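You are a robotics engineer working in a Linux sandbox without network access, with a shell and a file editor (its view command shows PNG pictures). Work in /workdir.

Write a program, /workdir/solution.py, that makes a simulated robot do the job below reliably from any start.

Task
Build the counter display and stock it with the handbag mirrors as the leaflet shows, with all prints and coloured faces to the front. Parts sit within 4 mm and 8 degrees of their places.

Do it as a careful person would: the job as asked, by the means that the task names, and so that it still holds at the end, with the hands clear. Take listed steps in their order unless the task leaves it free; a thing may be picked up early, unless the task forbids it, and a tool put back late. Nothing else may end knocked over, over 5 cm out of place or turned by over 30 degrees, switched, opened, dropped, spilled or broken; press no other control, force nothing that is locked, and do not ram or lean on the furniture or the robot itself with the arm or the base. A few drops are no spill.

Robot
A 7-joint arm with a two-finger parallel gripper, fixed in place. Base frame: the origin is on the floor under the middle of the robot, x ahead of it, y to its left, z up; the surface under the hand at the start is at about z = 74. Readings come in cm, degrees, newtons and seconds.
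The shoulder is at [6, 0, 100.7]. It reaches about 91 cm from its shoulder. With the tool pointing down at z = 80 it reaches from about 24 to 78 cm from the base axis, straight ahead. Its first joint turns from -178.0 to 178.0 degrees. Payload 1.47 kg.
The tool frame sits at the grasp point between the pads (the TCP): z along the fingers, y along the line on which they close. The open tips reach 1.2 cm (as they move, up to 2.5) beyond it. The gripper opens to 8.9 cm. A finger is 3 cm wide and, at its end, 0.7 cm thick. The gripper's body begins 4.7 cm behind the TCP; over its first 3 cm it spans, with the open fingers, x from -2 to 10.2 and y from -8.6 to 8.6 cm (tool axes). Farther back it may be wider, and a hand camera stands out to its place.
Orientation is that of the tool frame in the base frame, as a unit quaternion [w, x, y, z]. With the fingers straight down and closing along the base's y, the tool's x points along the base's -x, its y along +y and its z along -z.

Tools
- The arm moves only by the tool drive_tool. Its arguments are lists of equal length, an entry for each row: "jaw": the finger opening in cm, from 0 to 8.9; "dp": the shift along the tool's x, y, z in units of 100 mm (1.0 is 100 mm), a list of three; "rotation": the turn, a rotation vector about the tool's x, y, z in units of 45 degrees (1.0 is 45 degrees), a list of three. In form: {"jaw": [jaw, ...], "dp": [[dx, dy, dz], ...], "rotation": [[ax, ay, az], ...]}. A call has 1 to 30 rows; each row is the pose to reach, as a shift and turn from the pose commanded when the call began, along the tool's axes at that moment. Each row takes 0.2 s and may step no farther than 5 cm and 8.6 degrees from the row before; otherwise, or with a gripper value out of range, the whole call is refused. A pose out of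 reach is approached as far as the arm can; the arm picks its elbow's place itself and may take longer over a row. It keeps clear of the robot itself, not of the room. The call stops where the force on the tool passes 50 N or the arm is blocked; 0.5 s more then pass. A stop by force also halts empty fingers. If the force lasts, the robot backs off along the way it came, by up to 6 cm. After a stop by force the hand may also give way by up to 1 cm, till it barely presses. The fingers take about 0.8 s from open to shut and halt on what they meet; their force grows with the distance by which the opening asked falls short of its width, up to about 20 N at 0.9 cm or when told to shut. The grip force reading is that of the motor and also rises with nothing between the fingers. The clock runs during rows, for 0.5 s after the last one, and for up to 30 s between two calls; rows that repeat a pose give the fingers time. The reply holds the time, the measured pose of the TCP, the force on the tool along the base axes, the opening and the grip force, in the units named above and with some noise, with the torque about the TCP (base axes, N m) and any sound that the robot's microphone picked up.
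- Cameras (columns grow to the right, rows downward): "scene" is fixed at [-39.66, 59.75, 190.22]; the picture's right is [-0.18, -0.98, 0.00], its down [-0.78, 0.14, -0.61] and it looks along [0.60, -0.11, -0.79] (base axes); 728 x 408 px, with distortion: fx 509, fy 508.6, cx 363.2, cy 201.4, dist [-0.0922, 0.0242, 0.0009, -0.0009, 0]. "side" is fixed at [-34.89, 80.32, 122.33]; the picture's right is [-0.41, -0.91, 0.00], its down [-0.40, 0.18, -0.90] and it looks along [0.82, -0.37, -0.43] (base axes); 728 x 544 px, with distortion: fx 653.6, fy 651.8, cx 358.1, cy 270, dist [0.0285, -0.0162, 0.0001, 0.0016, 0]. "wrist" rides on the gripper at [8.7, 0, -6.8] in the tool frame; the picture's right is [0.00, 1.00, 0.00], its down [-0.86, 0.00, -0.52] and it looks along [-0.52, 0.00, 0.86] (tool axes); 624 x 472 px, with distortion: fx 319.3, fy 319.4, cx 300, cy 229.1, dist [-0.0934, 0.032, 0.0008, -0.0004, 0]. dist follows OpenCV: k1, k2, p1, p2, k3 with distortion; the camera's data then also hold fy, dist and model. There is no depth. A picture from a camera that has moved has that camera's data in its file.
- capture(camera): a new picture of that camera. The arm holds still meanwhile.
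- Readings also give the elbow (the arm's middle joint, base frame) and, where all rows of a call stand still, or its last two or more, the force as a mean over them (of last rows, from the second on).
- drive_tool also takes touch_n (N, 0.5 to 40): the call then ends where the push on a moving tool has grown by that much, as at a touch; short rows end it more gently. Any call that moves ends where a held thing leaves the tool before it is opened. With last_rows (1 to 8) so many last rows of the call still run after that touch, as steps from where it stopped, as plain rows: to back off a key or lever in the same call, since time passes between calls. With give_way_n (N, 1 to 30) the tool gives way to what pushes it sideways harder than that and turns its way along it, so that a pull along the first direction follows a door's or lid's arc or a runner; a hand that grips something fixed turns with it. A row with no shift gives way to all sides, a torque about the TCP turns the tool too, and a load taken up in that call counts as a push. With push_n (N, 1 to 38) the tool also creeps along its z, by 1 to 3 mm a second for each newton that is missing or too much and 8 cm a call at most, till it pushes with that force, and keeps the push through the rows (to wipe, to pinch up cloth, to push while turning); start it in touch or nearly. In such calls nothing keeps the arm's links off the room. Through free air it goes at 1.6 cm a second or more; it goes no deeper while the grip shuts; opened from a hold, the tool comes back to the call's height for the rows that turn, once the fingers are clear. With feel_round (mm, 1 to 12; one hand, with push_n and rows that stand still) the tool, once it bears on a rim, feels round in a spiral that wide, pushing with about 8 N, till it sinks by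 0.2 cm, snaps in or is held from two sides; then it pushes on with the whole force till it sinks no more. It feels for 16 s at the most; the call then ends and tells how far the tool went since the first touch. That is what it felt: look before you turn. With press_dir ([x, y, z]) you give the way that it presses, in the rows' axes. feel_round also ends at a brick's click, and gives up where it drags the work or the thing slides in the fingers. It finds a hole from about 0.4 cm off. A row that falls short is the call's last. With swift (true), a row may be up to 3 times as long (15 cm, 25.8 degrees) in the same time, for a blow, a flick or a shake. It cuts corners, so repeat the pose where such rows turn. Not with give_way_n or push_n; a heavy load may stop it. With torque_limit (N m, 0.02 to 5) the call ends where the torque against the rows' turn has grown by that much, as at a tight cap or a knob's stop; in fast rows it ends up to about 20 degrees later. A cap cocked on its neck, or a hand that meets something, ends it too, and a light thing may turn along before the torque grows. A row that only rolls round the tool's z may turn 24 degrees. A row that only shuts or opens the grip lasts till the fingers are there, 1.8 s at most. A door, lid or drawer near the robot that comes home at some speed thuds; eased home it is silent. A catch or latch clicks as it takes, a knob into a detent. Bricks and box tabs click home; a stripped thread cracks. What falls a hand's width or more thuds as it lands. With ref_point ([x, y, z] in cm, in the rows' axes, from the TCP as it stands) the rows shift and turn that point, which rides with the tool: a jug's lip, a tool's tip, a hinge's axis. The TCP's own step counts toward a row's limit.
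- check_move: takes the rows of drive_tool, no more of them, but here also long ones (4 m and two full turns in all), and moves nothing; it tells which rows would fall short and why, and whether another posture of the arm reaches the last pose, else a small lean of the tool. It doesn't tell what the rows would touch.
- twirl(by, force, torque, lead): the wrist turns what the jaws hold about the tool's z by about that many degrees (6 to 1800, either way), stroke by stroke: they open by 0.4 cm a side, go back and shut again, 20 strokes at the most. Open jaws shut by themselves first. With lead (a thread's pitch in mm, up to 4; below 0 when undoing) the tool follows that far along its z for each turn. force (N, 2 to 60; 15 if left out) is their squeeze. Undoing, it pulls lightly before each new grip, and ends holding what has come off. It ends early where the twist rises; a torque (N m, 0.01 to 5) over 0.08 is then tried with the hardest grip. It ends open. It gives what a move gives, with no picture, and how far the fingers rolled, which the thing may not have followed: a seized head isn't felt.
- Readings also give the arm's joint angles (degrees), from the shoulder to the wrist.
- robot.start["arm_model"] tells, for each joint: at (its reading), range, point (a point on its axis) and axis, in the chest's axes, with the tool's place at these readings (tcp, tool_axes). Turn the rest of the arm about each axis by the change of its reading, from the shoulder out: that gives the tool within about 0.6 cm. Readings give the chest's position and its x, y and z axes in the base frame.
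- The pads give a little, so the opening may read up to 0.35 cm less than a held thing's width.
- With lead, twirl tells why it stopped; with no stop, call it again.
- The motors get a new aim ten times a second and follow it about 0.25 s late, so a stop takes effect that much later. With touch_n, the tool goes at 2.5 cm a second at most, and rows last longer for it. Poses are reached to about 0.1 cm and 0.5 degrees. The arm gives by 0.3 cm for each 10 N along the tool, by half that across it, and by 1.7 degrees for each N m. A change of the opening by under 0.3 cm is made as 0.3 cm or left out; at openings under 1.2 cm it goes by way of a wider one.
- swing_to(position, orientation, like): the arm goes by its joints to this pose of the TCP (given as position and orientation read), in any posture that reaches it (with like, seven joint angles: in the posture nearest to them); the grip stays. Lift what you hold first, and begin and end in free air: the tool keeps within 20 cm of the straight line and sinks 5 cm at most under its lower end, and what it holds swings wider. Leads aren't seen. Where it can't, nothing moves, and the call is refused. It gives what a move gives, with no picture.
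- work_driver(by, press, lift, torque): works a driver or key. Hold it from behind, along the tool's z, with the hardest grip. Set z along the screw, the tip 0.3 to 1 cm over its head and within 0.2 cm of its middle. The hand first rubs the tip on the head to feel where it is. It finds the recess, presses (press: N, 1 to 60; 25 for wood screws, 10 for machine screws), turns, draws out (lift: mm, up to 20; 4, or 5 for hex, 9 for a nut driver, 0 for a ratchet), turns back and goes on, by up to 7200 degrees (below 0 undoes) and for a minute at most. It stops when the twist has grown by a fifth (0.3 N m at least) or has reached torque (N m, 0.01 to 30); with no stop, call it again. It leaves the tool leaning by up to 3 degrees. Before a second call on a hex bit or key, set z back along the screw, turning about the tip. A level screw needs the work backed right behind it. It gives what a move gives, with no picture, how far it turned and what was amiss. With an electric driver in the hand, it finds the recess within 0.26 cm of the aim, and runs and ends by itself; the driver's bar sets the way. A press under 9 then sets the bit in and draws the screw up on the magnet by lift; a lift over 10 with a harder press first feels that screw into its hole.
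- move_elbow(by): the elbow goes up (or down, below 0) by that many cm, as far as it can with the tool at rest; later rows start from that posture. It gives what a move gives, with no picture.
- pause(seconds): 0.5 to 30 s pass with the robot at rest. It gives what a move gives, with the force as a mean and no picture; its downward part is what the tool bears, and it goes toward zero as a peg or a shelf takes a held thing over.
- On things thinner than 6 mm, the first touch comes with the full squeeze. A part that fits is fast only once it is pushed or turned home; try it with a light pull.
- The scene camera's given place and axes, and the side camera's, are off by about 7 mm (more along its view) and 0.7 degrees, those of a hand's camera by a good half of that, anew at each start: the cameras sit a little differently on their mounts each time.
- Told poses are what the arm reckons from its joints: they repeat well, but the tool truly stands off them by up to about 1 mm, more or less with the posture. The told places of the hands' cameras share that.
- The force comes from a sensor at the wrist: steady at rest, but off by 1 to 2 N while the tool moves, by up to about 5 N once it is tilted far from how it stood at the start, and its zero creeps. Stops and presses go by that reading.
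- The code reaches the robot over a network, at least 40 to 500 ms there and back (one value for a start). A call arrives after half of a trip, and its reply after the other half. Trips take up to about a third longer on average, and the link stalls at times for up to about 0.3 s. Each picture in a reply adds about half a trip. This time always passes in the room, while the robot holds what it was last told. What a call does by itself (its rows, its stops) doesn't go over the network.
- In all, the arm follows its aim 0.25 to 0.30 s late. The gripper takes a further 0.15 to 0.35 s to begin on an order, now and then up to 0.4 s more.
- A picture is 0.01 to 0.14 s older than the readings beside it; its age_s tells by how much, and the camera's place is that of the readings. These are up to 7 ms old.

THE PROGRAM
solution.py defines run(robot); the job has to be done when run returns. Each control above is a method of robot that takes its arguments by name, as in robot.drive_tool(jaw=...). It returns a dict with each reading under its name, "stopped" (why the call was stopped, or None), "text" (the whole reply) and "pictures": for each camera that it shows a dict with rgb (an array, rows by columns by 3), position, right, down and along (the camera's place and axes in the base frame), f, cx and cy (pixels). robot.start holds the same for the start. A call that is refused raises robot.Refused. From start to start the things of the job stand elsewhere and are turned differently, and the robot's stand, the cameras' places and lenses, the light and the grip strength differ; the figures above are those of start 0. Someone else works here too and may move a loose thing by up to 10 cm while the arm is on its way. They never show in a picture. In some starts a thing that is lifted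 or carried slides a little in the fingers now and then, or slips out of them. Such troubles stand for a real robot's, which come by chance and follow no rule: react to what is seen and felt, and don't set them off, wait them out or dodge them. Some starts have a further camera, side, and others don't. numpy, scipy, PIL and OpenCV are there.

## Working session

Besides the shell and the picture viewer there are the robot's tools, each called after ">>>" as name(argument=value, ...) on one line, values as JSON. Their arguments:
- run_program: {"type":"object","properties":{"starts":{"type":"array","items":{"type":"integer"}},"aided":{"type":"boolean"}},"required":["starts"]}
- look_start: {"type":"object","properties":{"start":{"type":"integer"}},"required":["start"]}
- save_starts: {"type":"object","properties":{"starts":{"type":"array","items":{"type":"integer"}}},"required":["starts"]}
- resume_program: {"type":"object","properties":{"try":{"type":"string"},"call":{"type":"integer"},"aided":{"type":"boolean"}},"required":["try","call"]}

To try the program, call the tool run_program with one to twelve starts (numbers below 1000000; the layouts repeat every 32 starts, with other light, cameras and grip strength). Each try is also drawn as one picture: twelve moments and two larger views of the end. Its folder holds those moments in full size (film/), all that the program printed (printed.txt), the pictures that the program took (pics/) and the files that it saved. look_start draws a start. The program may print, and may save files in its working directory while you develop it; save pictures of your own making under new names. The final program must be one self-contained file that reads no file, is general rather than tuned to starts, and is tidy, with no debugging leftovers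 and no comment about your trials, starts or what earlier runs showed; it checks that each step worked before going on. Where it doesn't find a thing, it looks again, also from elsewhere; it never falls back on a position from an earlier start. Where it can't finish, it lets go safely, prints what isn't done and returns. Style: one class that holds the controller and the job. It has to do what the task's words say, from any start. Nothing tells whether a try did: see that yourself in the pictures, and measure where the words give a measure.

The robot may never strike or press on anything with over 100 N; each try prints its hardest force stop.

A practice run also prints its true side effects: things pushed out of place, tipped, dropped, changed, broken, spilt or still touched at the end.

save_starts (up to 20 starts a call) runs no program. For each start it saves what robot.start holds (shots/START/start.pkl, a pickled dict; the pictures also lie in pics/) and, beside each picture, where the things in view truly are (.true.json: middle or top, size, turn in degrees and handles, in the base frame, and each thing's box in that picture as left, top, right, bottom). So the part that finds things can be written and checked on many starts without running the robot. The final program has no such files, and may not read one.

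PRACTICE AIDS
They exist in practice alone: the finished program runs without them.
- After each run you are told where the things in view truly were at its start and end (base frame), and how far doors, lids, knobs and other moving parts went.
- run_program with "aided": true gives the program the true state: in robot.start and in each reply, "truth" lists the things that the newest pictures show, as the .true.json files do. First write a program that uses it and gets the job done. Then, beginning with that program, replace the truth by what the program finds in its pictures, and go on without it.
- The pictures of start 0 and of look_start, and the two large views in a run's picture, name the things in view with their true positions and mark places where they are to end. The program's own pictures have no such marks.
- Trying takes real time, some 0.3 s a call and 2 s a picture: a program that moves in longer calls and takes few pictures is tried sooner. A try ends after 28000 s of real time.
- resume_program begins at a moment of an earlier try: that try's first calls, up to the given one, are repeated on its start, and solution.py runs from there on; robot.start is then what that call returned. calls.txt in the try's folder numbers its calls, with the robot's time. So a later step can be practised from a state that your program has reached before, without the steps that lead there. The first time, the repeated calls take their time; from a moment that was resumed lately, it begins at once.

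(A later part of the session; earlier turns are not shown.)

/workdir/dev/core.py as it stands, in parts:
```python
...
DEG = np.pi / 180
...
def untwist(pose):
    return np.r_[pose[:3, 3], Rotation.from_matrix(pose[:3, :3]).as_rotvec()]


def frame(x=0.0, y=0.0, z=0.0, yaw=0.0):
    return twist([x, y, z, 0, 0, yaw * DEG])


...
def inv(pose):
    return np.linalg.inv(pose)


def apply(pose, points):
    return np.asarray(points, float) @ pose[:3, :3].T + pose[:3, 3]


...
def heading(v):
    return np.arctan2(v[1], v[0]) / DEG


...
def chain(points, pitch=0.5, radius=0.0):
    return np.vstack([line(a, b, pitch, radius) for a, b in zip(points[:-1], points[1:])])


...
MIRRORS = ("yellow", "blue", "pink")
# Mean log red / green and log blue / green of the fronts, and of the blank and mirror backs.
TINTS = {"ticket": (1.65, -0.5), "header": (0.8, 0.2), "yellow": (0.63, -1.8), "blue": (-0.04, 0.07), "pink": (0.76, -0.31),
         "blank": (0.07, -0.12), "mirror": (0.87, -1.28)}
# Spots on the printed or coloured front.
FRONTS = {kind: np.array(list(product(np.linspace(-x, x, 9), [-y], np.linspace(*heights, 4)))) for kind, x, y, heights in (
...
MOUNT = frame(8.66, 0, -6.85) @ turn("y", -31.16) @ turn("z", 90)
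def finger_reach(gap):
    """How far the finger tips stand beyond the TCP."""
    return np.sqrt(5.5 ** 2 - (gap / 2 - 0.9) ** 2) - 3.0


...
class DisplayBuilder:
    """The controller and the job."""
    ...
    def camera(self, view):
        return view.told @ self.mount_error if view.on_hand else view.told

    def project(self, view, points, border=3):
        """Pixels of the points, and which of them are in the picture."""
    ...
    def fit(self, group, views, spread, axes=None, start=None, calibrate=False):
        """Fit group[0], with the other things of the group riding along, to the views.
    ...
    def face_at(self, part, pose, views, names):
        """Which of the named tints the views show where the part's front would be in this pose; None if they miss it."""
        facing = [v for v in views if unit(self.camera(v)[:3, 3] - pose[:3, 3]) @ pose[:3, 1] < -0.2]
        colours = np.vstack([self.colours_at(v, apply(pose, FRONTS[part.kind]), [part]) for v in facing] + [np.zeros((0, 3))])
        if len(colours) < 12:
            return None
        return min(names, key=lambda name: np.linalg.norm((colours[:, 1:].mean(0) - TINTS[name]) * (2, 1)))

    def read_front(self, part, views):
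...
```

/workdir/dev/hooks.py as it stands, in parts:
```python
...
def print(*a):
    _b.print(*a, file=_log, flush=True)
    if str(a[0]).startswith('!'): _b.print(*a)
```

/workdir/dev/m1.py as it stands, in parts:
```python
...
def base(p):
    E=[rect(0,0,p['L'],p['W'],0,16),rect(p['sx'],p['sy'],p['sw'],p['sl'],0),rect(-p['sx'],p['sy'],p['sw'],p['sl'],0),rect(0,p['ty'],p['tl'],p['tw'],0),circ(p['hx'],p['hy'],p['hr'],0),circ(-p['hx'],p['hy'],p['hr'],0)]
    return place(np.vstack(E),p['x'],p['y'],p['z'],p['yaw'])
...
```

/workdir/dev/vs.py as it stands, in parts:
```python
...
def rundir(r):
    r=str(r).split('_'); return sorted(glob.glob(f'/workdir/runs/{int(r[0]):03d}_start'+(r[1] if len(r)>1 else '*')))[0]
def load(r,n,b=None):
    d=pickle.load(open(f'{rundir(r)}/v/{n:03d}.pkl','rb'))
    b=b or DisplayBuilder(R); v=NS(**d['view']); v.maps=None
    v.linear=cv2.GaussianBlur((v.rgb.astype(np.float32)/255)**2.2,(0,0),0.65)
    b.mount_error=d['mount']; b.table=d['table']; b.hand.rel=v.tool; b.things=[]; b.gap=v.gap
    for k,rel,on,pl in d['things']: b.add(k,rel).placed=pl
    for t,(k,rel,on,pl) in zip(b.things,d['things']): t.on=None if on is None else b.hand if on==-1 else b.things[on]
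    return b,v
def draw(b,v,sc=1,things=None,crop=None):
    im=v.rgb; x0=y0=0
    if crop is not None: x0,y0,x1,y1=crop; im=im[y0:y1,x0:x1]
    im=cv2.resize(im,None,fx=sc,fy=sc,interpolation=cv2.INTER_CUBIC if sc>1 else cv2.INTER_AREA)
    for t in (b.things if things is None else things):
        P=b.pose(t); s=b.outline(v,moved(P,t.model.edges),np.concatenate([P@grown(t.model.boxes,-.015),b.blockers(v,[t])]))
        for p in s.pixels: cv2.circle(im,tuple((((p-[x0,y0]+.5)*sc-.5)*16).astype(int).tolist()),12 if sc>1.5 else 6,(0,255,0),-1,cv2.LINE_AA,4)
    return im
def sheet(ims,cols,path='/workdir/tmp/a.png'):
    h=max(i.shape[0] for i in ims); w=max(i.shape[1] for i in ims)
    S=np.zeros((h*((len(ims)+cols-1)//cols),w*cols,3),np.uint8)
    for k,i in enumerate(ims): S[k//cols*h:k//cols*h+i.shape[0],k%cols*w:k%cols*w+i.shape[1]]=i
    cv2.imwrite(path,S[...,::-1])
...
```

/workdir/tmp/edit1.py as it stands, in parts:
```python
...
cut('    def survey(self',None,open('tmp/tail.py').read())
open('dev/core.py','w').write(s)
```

```bash
cd /workdir && head -40 runs/018_start14/log.txt | cut -c1-190; python3 - <<'E'
s=open('dev/core.py').read()
def rep(a,b):
    global s
    assert s.count(a)==1,a
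    s=s.replace(a,b)
rep('''# Mean log red / green and log blue / green of the fronts, and of the blank and mirror backs.
TINTS = {"ticket": (1.65, -0.5), "header": (0.8, 0.2), "yellow": (0.63, -1.8), "blue": (-0.04, 0.07), "pink": (0.76, -0.31),
         "blank": (0.07, -0.12), "mirror": (0.87, -1.28)}
''','''# Mean log red / green and log blue / green of the fronts, and of the blank and mirror backs:
# first as they stand in their racks, then as they lie in the open.
TINTS = {"ticket": [(1.65, -0.5)], "header": [(0.8, 0.2)], "blank": [(0.07, -0.12)],
         "yellow": [(0.63, -1.8), (0.25, -1.55)], "blue": [(-0.04, 0.07), (-0.8, 0.4)], "pink": [(0.76, -0.31), (0.35, 0.1)],
         "mirror": [(0.87, -1.28), (0.5, -0.85), (0.2, -0.45)]}
''')
rep('''        return min(names, key=lambda name: np.linalg.norm((colours[:, 1:].mean(0) - TINTS[name]) * (2, 1)))
''','''        tint, count = colours[:, 1:].mean(0), None if part.lost else 1
        return min(names, key=lambda name: np.linalg.norm((tint - TINTS[name][:count]) * (2, 1), axis=1).min())
''')
open('dev/core.py','w').write(s)
E
```

```text
  locate base True [50.41, -0.45, 73.87, 0.02, 0.01, -14.88] [(np.float64(0.52), 0.94), (np.float64(0.44), 0.94)] 6.6s
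   fit base+0 v[0, 1, 2, 3, 4, 5] share 0.96 n 920 d [0.63, -0.1, -0.0, -0.01, 0.01, 0.3] sd [0.07, 0.23, 0.05, 0.09, 0.09, 0.32] 0.8s
  locate leaflet True [75.86, -19.01, 74.17, -0.13, 0.12, -86.26] [(np.float64(0.98), 0.94)] 2.8s
  locate plan True [72.85, 17.15, 73.93, -0.33, 0.92, -69.98] [(np.float64(0.77), 0.85), (np.float64(0.5), 0.56), (np.float64(0.49), 0.54)] 3.0s
  locate parts rack True [55.65, 29.02, 73.83, -0.1, -0.01, -92.44] [(np.float64(0.87), 0.66), (np.float64(0.36), 0.63), (np.float64(0.33), 0.63), (np.float64(0.31), 0.66)] 15.8s
  locate mirror rack True [39.68, 26.91, 73.97, -0.02, 0.03, -91.3] [(np.float64(0.84), 0.86), (np.float64(0.32), 0.54), (np.float64(0.29), 0.52), (np.float64(0.28), 0.68)] 7.5s
  locate sign rack True [57.8, -33.63, 73.8, 0.05, 0.15, -89.66] [(np.float64(0.96), 0.91), (np.float64(0.62), 0.91), (np.float64(0.44), 0.57), (np.float64(0.42), 0.57)] 6.4s
  locate step True [47.59, -32.73, 73.86, 0.03, -0.0, 82.19] [(np.float64(0.91), 0.91), (np.float64(0.91), 0.89), (np.float64(0.91), 0.87), (np.float64(0.68), 0.63)] 6.4s
  locate step True [32.4, -41.37, 73.81, 0.1, 0.05, -90.82] [(np.float64(0.91), 0.88), (np.float64(0.91), 0.88), (np.float64(0.62), 0.62), (np.float64(0.59), 0.59)] 5.2s
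  locate step True [39.84, -32.35, 73.87, -0.0, -0.02, -92.48] [(np.float64(0.91), 0.88), (np.float64(0.62), 0.57), (np.float64(0.59), 0.58), (np.float64(0.16), 0.57)] 3.0s
  locate header True [66.9, -25.28, 73.75, 0.15, 0.02, -75.15] [(np.float64(0.83), 0.58)] 2.1s
   fit base+0 v[6, 7, 8, 9, 0, 1, 2, 3, 4, 5] share 0.85 n 2142 d [0.0, -0.16, 0.46, -0.05, -0.08, -0.0] sd [0.01, 0.01, 0.05, 0.08, 0.07, 0.07] 2.7s
   fit base+0 v[6, 7, 8, 9, 0, 1, 2, 3, 4, 5] share 0.86 n 2143 d [-0.0, 0.0, 0.0, -0.03, -0.04, -0.0] sd [0.01, 0.01, 0.01, 0.08, 0.07, 0.06] 0.5s
   fit base+0 v[6, 7, 8, 9, 0, 1, 2, 3, 4, 5] share 0.64 n 2108 d [0.0, 0.01, -0.0, 0.01, 0.04, -0.02] sd [0.01, 0.01, 0.02, 0.09, 0.07, 0.07] 0.6s
   fit base+0 v[6, 7, 8, 9, 0, 1, 2, 3, 4, 5] share 0.86 n 2139 d [-0.0, -0.0, 0.02, -0.03, -0.03, -0.01] sd [0.01, 0.01, 0.05, 0.08, 0.07, 0.07] 1.5s
   fit leaflet+0 v[0, 1, 2, 3, 4, 5] share 0.79 n 236 d [0.08, 0.16, 0.16, 0.06, 0.07, 0.13] sd [0.03, 0.03, 0.05, 0.19, 0.11, 0.08] 0.2s
   fit plan+0 v[0, 1, 2, 3, 4, 5] share 0.74 n 183 d [0.1, -0.12, 0.47, 0.34, -0.08, 0.08] sd [0.03, 0.03, 0.05, 0.14, 0.11, 0.15] 0.3s
   fit parts rack+4 v[0, 1, 2, 3, 4, 5] share 0.77 n 2078 d [0.09, -0.03, 0.27, 0.13, 0.01, 0.03] sd [0.02, 0.03, 0.04, 0.14, 0.13, 0.14] 1.0s
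   fit mirror rack+9 v[0, 1, 2, 3, 4, 5] share 0.71 n 1900 d [0.07, -0.07, 0.1, -0.01, 0.02, -0.18] sd [0.03, 0.02, 0.07, 0.19, 0.19, 0.14] 1.0s
   fit sign rack+1 v[0, 1, 2, 3, 4, 5] share 0.87 n 1048 d [0.02, 0.01, 0.19, 0.01, -0.0, 0.04] sd [0.03, 0.02, 0.05, 0.19, 0.18, 0.15] 0.7s
   fit step+0 v[0, 1, 2, 3, 4, 5] share 0.84 n 560 d [-0.04, 0.06, 0.22, -0.01, 0.05, -0.01] sd [0.03, 0.01, 0.06, 0.2, 0.19, 0.1] 0.4s
   fit step+0 v[0, 1, 2, 3, 4, 5] share 0.87 n 349 d [0.05, -0.13, 0.32, 0.0, -0.09, -0.25] sd [0.03, 0.01, 0.06, 0.2, 0.18, 0.08] 0.3s
   fit step+0 v[0, 1, 2, 3, 4, 5] share 0.87 n 484 d [0.03, -0.09, 0.35, 0.0, -0.05, -0.07] sd [0.02, 0.01, 0.05, 0.2, 0.18, 0.09] 0.3s
   fit header+0 v[0, 1, 2, 3, 4, 5] share 0.79 n 531 d [0.03, -0.04, 0.34, -0.05, -0.01, 0.1] sd [0.03, 0.02, 0.04, 0.17, 0.17, 0.14] 0.3s
   fit sign rack+1 v[10] share 0.92 n 323 d [0.04, 0.04, 0.18, -0.03, 0.05, 0.24] sd [0.02, 0.03, 0.04, 0.1, 0.12, 0.12] 0.5s
   fit header+0 v[11] share 0.87 n 152 d [0.07, -0.06, 0.26, -0.07, 0.01, 0.05] sd [0.01, 0.02, 0.03, 0.12, 0.14, 0.12] 0.4s
   fit mirror rack+9 v[12] share 0.64 n 1075 d [0.05, 0.17, 0.19, 0.08, -0.03, 0.18] sd [0.01, 0.02, 0.03, 0.13, 0.12, 0.1] 0.6s
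 plan yellow cost 0.33 grip [0.0, 0.25, 4.7] look [-0. -1. -0.] z [ 0.  0. -1.] open 4.8 0.0s
   fit mirror rack+9 v[13] share 0.70 n 1018 d [0.01, -0.01, 0.08, 0.13, 0.01, -0.02] sd [0.01, 0.01, 0.02, 0.11, 0.09, 0.07] 0.6s
   fit yellow+0 v[13] share 0.66 n 102 d [-0.0, -0.01, 0.0, 0.1, 0.02, 0.26] sd [0.02, 0.02, 0.03, 0.28, 0.3, 0.29] 0.0s
     glide 0.5 {'touch_n': 6} err [0.01, -0.06, -0.05, -0.14, 0.16, 0.14] F [-0.2 -0.1  0.2]
   fit mirror rack+9 v[14] share 0.66 n 656 d [-0.06, 0.01, 0.03, 0.02, -0.01, -0.0] sd [0.01, 0.01, 0.01, 0.08, 0.07, 0.07] 0.3s
   fit yellow+0 v[14] share 0.67 n 91 d [-0.01, -0.01, 0.02, -0.01, -0.06, -0.34] sd [0.02, 0.02, 0.02, 0.3, 0.23, 0.32] 0.1s
     shut 3.32 21.0 [-0.03 -0.12  0.04]
     TRUTH v15 handbag mirror off(tool axes) [ 0.08 -0.16  0.35] dz -0.35 tilt 0 vs 0 yaw -1 gap 3.32
   fit yellow*+0 v[15] share 0.79 n 97 d [0.04, -0.06, 0.0, -0.12, 0.44, 0.06] sd [0.01, 0.01, 0.01, 0.19, 0.13, 0.25] 0.0s
   fit yellow*+0 v[15] share 0.80 n 96 d [0.02, -0.06, -0.0, -0.17, 0.92, -0.04] sd [0.04, 0.01, 0.03, 0.21, 0.28, 0.28] 0.5s
     note across 0.01 along -0.01 turn 0.9 gain 0.01
   reply t 95.2  ['heard: thud']
 plan side cost 0.42 grip [0.0, 3.7, 6.2] look [-0.  1. -0.] z [ 0. -0. -1.] open 2.4 0.2s
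```

View /workdir/tmp/db.png

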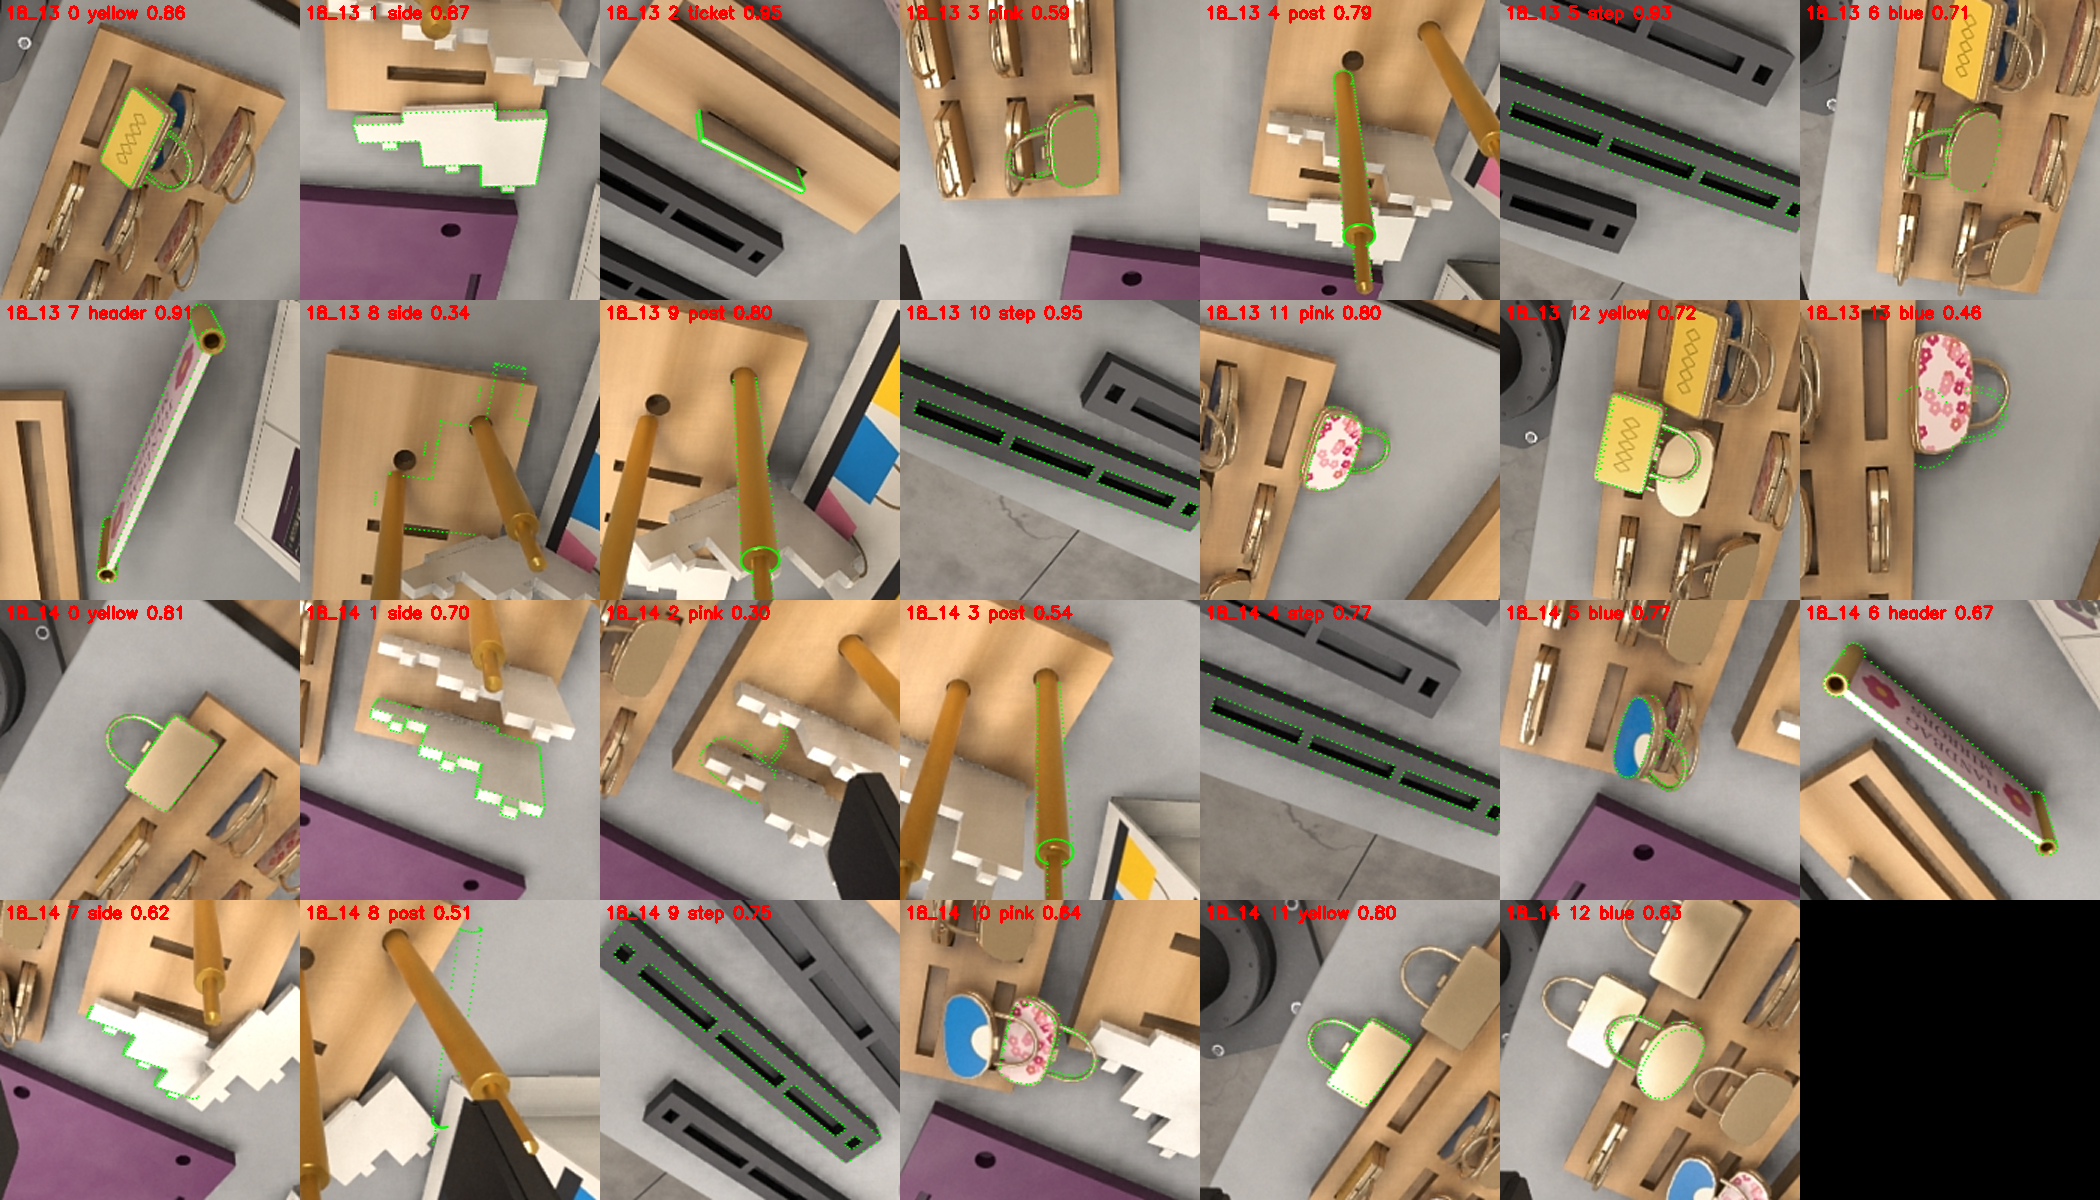

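```bash
cd /workdir/dev && cat > t_cal.py <<'E'
from vs import *
def p6(T):
    d = untwist(T); return np.round(np.r_[d[:3], d[3:] / DEG], 2).tolist()
for f in sorted(glob.glob('/workdir/runs/01[5678]_*/v/010.pkl')):
    d=pickle.load(open(f,'rb')); T=d['view'].get('truth'); o=''
    if T:
        t=[t for t in T if t['name']=='display base']
        if t: o=(d['things'][0][1][:2,3]-t[0]['centre'][:2]).round(2)
    print(f.split('/')[3],'table',round(d['table'],2),p6(d['mount']),p6(d['things'][0][1])[3:5],o)
E
python3 t_cal.py
```

```text
015_start0 table 74.06 [0.14, -0.18, 0.17, -0.23, -0.06, 0.23] [-0.02, -0.02] 
015_start2 table 74.0 [-0.04, 0.26, 0.51, -0.25, 0.0, 0.12] [0.04, -0.02] 
015_start4 table 74.13 [0.15, -0.02, -0.03, -0.34, 0.01, 0.17] [0.21, 0.09] 
015_start5 table 74.11 [-0.25, 0.54, 0.91, -0.39, -0.03, -0.11] [-0.01, -0.04] 
015_start7 table 74.04 [0.09, -0.02, 0.6, -0.22, -0.02, 0.71] [0.06, -0.09] 
015_start8 table 73.95 [0.19, -0.03, 0.24, 0.1, -0.33, 0.11] [-0.03, 0.09] 
016_start33 table 74.07 [0.19, -0.44, -0.81, -0.14, 0.12, -0.09] [0.06, -0.07] [ 0.14 -0.03]
016_start34 table 74.02 [-0.09, -0.1, -0.53, -0.21, -0.21, 0.16] [-0.11, 0.0] [-0.09 -0.14]
016_start35 table 74.14 [-0.04, 0.1, -0.47, 0.02, 0.28, -0.34] [-0.06, -0.02] [-0.03 -0.01]
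016_start36 table 74.07 [-0.34, 0.04, 0.36, -0.25, -0.09, 0.12] [-0.1, -0.18] [ 0.04 -0.12]
016_start37 table 74.05 [-0.1, -0.15, -0.72, -0.16, 0.16, -0.11] [-0.13, -0.07] [-0.09 -0.01]
016_start38 table 74.05 [0.07, 0.13, -0.71, -0.15, -0.28, 0.07] [-0.04, 0.11] [0.06 0.04]
016_start39 table 74.06 [0.16, -0.08, 0.35, -0.35, 0.01, 0.11] [0.05, -0.11] [-0.04  0.04]
017_start32 table 74.13 [-0.37, -0.27, -0.34, -0.8, 0.13, -0.64] [0.07, -0.15] [ 0.16 -0.04]
017_start33 table 74.05 [0.19, -0.45, -0.79, -0.15, 0.13, -0.07] [0.02, -0.04] [ 0.14 -0.02]
017_start36 table 74.06 [-0.34, 0.03, 0.37, -0.26, -0.08, 0.12] [-0.09, -0.18] [ 0.04 -0.12]
017_start40 table 74.04 [0.1, -0.27, -0.21, -0.42, 0.27, 0.12] [0.01, 0.07] [0.05 0.01]
017_start41 table 74.03 [0.22, 0.51, -0.21, 0.03, 0.04, 0.2] [-0.02, 0.01] [-0.06  0.03]
017_start42 table 74.03 [0.13, -0.1, 0.85, -0.39, -0.25, 0.01] [-0.1, 0.12] [-0.1   0.03]
017_start50 table 74.06 [-0.22, -0.15, -0.44, -0.04, 0.04, 0.03] [0.06, -0.04] [-0.02  0.08]
017_start51 table 74.01 [0.45, 0.3, 0.69, 0.07, 0.15, 0.04] [-0.02, -0.05] [-0.06 -0.02]
017_start56 table 74.06 [0.1, 0.15, 0.8, 0.49, 0.01, -0.04] [-0.1, -0.03] [ 0.07 -0.09]
017_start58 table 73.98 [0.45, -0.39, 0.38, -0.1, 0.44, -0.18] [-0.08, 0.02] [-0.07 -0.02]
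017_start60 table 74.03 [-0.44, 0.3, -0.34, -0.29, 0.43, -0.21] [-0.02, -0.03] [-0.08  0.04]
017_start61 table 74.08 [0.31, 0.26, -0.51, -0.06, 0.43, -0.46] [0.06, 0.09] [0.03 0.02]
018_start10 table 74.05 [-0.05, -0.12, -0.22, 0.04, -0.13, 0.22] [0.02, -0.03] [-0.  0.]
018_start12 table 74.04 [0.34, -0.16, -0.56, 0.23, 0.01, -0.06] [0.03, 0.08] [-0.12  0.07]
018_start13 table 74.08 [-0.12, -0.15, 0.24, -0.24, 0.23, 0.25] [0.01, -0.05] [-0.03 -0.06]
018_start14 table 74.35 [-0.11, -0.0, -0.53, 0.63, 0.5, -0.29] [-0.12, -0.11] [0.05 0.14]
018_start15 table 74.03 [0.1, 0.07, -0.32, 0.34, 0.13, -0.15] [-0.1, 0.15] [-0.12 -0.03]
018_start17 table 74.07 [-0.14, 0.04, 0.23, -0.44, -0.25, -0.2] [0.3, 0.1] [-0.01  0.11]
```

```bash
cd /workdir/dev && cat > t_cal2.py <<'E'
from vs import *
def p6(T):
    d = untwist(T); return np.round(np.r_[d[:3], d[3:] / DEG], 2).tolist()
r=sys.argv[1]
b=DisplayBuilder(R); V=[load(r,n,b)[1] for n in range(10)]
load(r,10,b); base=b.things[0]
print([round(b.fit([base],[v],(.001,)*6).share,2) for v in V])
ims=[draw(b,V[k],1,[base]) for k in (6,7,8,9)]; sheet(ims,2)
for dz in (0,-.35):
    load(r,10,b); base=b.things[0]
    base.rel=frame(z=dz)@base.rel; b.mount_error=inv(MOUNT)@frame(z=-dz)@MOUNT@b.mount_error
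    for k in range(2):
        f=b.fit([base],V,(0.4,0.4,0.3,.1,.1,1),calibrate=True); base.rel=f.pose
        print(dz,round(f.share,3),p6(f.pose),p6(b.mount_error),[round(b.fit([base],[v],(.001,)*6).share,2) for v in V])
E
python3 t_cal2.py 18_14 | sed 's/np.float64//g'
```

```text
[(0.72), (0.9), (0.94), (0.96), (0.61), 0.0, (0.95), (0.94), (0.42), (0.96)]
0 0.859 [50.95, -0.86, 74.35, -0.15, -0.13, -14.59] [-0.11, -0.0, -0.53, 0.63, 0.5, -0.29] [(0.71), (0.91), (0.94), (0.96), (0.61), 0.0, (0.95), (0.94), (0.42), (0.96)]
0 0.859 [50.95, -0.86, 74.35, -0.16, -0.14, -14.59] [-0.11, -0.0, -0.53, 0.63, 0.5, -0.29] [(0.71), (0.91), (0.94), (0.96), (0.61), 0.0, (0.95), (0.95), (0.42), (0.95)]
-0.35 0.858 [50.96, -0.86, 74.33, -0.15, -0.13, -14.58] [-0.11, -0.03, -0.51, 0.61, 0.49, -0.28] [(0.76), (0.9), (0.94), (0.96), (0.56), 0.0, (0.95), (0.95), (0.41), (0.96)]
-0.35 0.859 [50.95, -0.86, 74.35, -0.16, -0.14, -14.59] [-0.11, -0.0, -0.53, 0.63, 0.5, -0.29] [(0.71), (0.91), (0.94), (0.96), (0.6), 0.0, (0.95), (0.95), (0.42), (0.95)]
```

View /workdir/tmp/a.png

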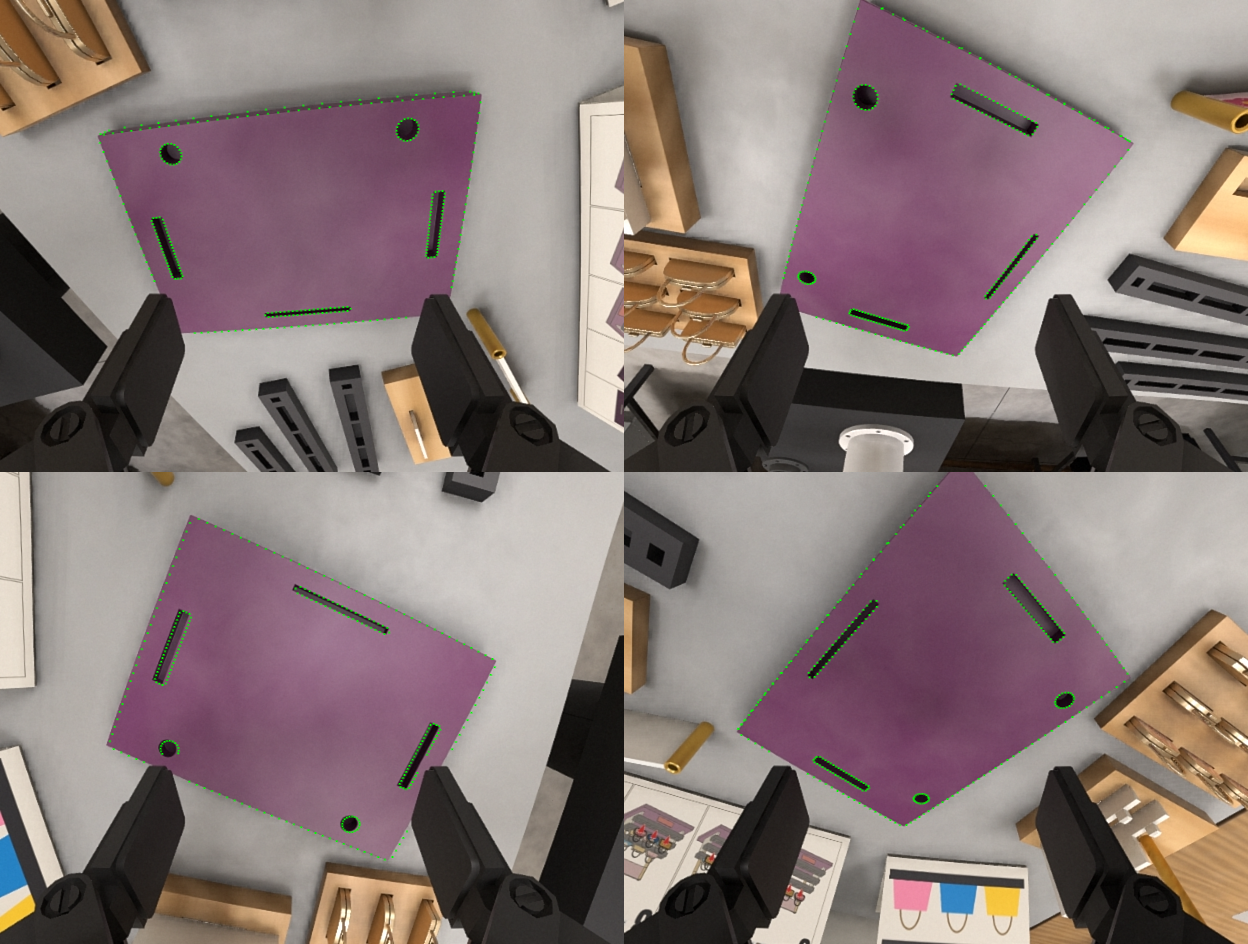

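```bash
cd /workdir/dev && cat > t_cal2.py <<'E'
from vs import *
def p6(T):
    d = untwist(T); return np.round(np.r_[d[:3], d[3:] / DEG], 2).tolist()
r=sys.argv[1]
b=DisplayBuilder(R); V=[load(r,n,b)[1] for n in range(10)]
for ex in (None,6,7,8,9):
    load(r,10,b); base=b.things[0]
    W=[v for k,v in enumerate(V) if k!=ex]
    for k in range(2):
        f=b.fit([base],W,(0.4,0.4,0.3,.1,.1,1),calibrate=True); base.rel=f.pose
    print(ex,round(f.share,3),p6(f.pose),p6(b.mount_error),[round(b.fit([base],[v],(.001,)*6).share,2) for v in V])
import os
for n in range(10): print(n,pickle.load(open(f'{rundir(r)}/v/{n:03d}.pkl','rb'))['t'],p6(V[n].tool))
E
python3 t_cal2.py 18_14 | sed 's/np.float64//g'; sed -n 1,45p ../runs/018_start14/calls.txt | cut -c1-200
```

```text
None 0.859 [50.95, -0.86, 74.35, -0.16, -0.14, -14.59] [-0.11, -0.0, -0.53, 0.63, 0.5, -0.29] [(0.71), (0.91), (0.94), (0.96), (0.61), 0.0, (0.95), (0.95), (0.42), (0.95)]
6 0.849 [50.95, -0.84, 74.4, -0.18, -0.1, -14.61] [-0.08, 0.08, -0.58, 0.72, 0.47, -0.28] [(0.71), (0.93), (0.95), (0.96), (0.69), 0.0, (0.86), (0.92), (0.44), (0.95)]
7 0.85 [50.96, -0.86, 74.37, -0.1, -0.1, -14.62] [-0.12, 0.04, -0.55, 0.69, 0.52, -0.27] [(0.73), (0.92), (0.94), (0.96), (0.62), 0.0, (0.94), (0.91), (0.44), (0.96)]
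8 0.934 [50.96, -0.85, 74.23, -0.2, -0.13, -14.58] [-0.09, -0.16, -0.42, 0.47, 0.46, -0.27] [(0.89), (0.9), (0.93), (0.96), (0.5), 0.0, (0.96), (0.95), (0.26), (0.96)]
9 0.889 [51.03, -0.93, 74.35, -0.2, -0.2, -14.7] [-0.06, 0.05, -0.49, 0.76, 0.58, -0.2] [(0.27), (0.96), (0.95), (0.96), (0.77), 0.0, (0.91), (0.77), (0.96), (0.16)]
0 8.4 [31.91, -36.85, 114.34, 135.46, -70.71, 51.11]
1 11.2 [46.87, -19.0, 114.37, 156.76, -35.01, 59.17]
2 14.0 [50.9, 3.97, 114.36, -166.59, -7.16, -62.54]
3 16.8 [42.91, 25.88, 114.33, -150.59, -47.58, -56.85]
4 19.7 [25.09, 40.81, 114.33, -127.16, -80.96, -47.92]
5 22.5 [2.13, 44.88, 114.37, -98.34, -107.15, -37.34]
6 50.0 [52.66, 3.49, 91.45, -147.6, -101.63, -1.52]
7 53.1 [56.76, 0.21, 91.0, 179.22, 14.27, -5.74]
8 57.4 [50.91, 0.38, 92.03, 125.32, -106.62, 23.21]
9 60.3 [46.0, -3.54, 91.0, -44.14, 170.5, 1.42]
1 1.8 s drive_tool
2 3.8 s swing_to
3 5.5 s swing_to
4 7.4 s swing_to
5 8.4 s drive_tool
6 8.5 s capture
7 11.2 s drive_tool
8 11.3 s capture
9 13.0 s swing_to
10 14.0 s drive_tool
11 14.1 s capture
12 16.8 s drive_tool
13 16.9 s capture
14 18.6 s swing_to
15 19.7 s drive_tool
16 19.8 s capture
17 22.5 s drive_tool
18 22.6 s capture
19 45.7 s swing_to
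20 48.1 s swing_to
21 50.0 s drive_tool
22 50.0 s capture
23 52.1 s swing_to
24 53.1 s drive_tool
25 53.2 s capture
26 56.4 s swing_to
27 57.4 s drive_tool
28 57.5 s capture
29 59.2 s swing_to
30 60.3 s drive_tool
31 60.4 s capture
32 67.6 s drive_tool
33 67.7 s capture
34 70.0 s drive_tool
35 70.1 s capture
36 76.4 s swing_to
37 77.5 s drive_tool
38 77.6 s capture
39 80.0 s drive_tool
40 81.7 s drive_tool
41 81.8 s capture
42 83.1 s drive_tool
43 86.0 s drive_tool
44 86.1 s capture
45 87.4 s drive_tool
```

```bash
cd /workdir/dev && cat > t_cal3.py <<'E'
from vs import *
def p6(T):
    d = untwist(T); return np.round(np.r_[d[:3], d[3:] / DEG], 2).tolist()
for r in sys.argv[1].split(','):
    b=DisplayBuilder(R); V=[load(r,n,b)[1] for n in range(13)]
    load(r,10,b); base=b.things[0]; M=b.mount_error.copy(); P=base.rel
    for n,v in enumerate(V[:10]):
        t=[t for t in v.truth if t['name']=='display base']
        if not t: continue
        t=t[0]; base.rel=frame(*t['centre'][:2],74,heading(P[:,0])); b.mount_error=M
        f=b.fit([base],[v],(.0001,)*6,calibrate=True); f=b.fit([base],[v],(.0001,)*6,calibrate=True)
        d=np.linalg.norm(b.camera(v)[:3,3]-base.rel[:3,3])
        print(r,n,t['centre'],t['yaw'],round(f.share,2),f.count,p6(b.mount_error),round(d), v.focal, v.centre)
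E
python3 t_cal3.py 18_14,18_13 | sed 's/np.float64//g'
```

```text
18_14 0 [50.9, -1.0, 75.0] -15.0 0.93 74 [0.35, -0.23, -0.07, 0.6, 0.15, -0.32] 66 [319.3 319.4] [300.  229.1]
18_14 1 [50.9, -1.0, 75.0] -15.0 0.97 282 [0.48, -0.16, -0.07, 0.44, 0.12, -0.24] 55 [319.3 319.4] [300.  229.1]
18_14 2 [50.9, -1.0, 75.0] -15.0 0.96 306 [0.33, -0.09, -0.12, 0.37, 0.22, -0.31] 52 [319.3 319.4] [300.  229.1]
18_14 3 [50.9, -1.0, 75.0] -15.0 0.97 221 [0.24, -0.1, -0.1, 0.26, 0.28, -0.25] 59 [319.3 319.4] [300.  229.1]
18_14 4 [50.9, -1.0, 75.0] -15.0 0.92 26 [0.01, -0.11, -0.15, 0.16, 0.16, -0.3] 72 [319.3 319.4] [300.  229.1]
18_14 5 [50.9, -1.0, 75.0] -15.0 0.0 0 [-0.11, -0.0, -0.53, 0.63, 0.5, -0.29] 86 [319.3 319.4] [300.  229.1]
18_14 6 [50.9, -1.0, 75.0] -15.0 0.97 313 [0.05, -0.11, -0.16, 0.52, 0.16, -0.37] 28 [319.3 319.4] [300.  229.1]
18_14 7 [50.9, -1.0, 75.0] -15.0 0.96 316 [0.22, -0.26, -0.16, 0.41, 0.1, -0.49] 28 [319.3 319.4] [300.  229.1]
18_14 8 [50.9, -1.0, 75.0] -15.0 0.97 292 [0.15, -0.27, -0.14, 0.28, 0.46, -0.39] 28 [319.3 319.4] [300.  229.1]
18_14 9 [50.9, -1.0, 75.0] -15.0 0.97 322 [-0.15, -0.41, -0.31, 0.41, 0.39, -0.17] 28 [319.3 319.4] [300.  229.1]
18_13 0 [52.8, -11.0, 75.0] -6.0 0.97 163 [-0.07, -0.11, 0.3, -0.17, 0.13, 0.17] 61 [319.3 319.4] [300.  229.1]
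18_13 1 [52.8, -11.0, 75.0] -6.0 0.96 291 [-0.05, 0.08, 0.34, -0.04, 0.09, 0.32] 52 [319.3 319.4] [300.  229.1]
18_13 2 [52.8, -11.0, 75.0] -6.0 0.96 266 [-0.07, 0.04, 0.3, -0.01, 0.13, 0.28] 53 [319.3 319.4] [300.  229.1]
18_13 3 [52.8, -11.0, 75.0] -6.0 0.96 120 [-0.1, -0.13, 0.23, -0.17, 0.14, 0.23] 64 [319.3 319.4] [300.  229.1]
18_13 4 [52.8, -11.0, 75.0] -6.0 0.0 0 [-0.12, -0.15, 0.24, -0.24, 0.23, 0.25] 79 [319.3 319.4] [300.  229.1]
18_13 5 [52.8, -11.0, 75.0] -6.0 0.0 0 [-0.12, -0.15, 0.24, -0.24, 0.23, 0.25] 93 [319.3 319.4] [300.  229.1]
18_13 6 [52.8, -11.0, 75.0] -6.0 0.96 331 [-0.13, -0.25, 0.26, -0.25, 0.22, 0.24] 28 [319.3 319.4] [300.  229.1]
18_13 7 [52.8, -11.0, 75.0] -6.0 0.96 326 [-0.17, -0.23, 0.29, -0.26, 0.22, 0.21] 28 [319.3 319.4] [300.  229.1]
18_13 8 [52.8, -11.0, 75.0] -6.0 0.97 283 [-0.07, -0.02, 0.31, -0.07, 0.11, 0.26] 28 [319.3 319.4] [300.  229.1]
18_13 9 [52.8, -11.0, 75.0] -6.0 0.97 310 [-0.05, -0.11, 0.34, -0.15, 0.22, 0.24] 28 [319.3 319.4] [300.  229.1]
```

```bash
cd /workdir/dev && cat > t_fin.py <<'E'
from vs import *
ims=[]
for r,n in (('18_13',7),('18_14',7)):
    b=DisplayBuilder(R); v=load(r,n,b)[1]; load(r,10,b); b.hand.rel=v.tool
    tip=finger_reach(v.gap); pad=v.gap/2
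    for s,(x0,x1) in ((-1,(110,230)),(1,(385,505))):
        y0,y1=265,395; sc=5
        im=cv2.resize((255*(v.rgb[y0:y1,x0:x1]/255.)**.55).astype(np.uint8),None,fx=sc,fy=sc,interpolation=cv2.INTER_CUBIC)
        E=chain([(-1.5,s*pad,tip-3.7),(-1.5,s*pad,tip),(1.5,s*pad,tip),(1.5,s*(pad+.7),tip),(1.5,s*(pad+.7),tip-1.5)],.15)
        for p in b.project(v,apply(v.tool,E[:,:3]))[0]: cv2.circle(im,tuple((((p-[x0,y0]+.5)*sc-.5)).astype(int).tolist()),2,(0,255,0),-1)
        ims.append(im)
sheet(ims,2)
E
python3 t_fin.py
```

```text
(no output)
```

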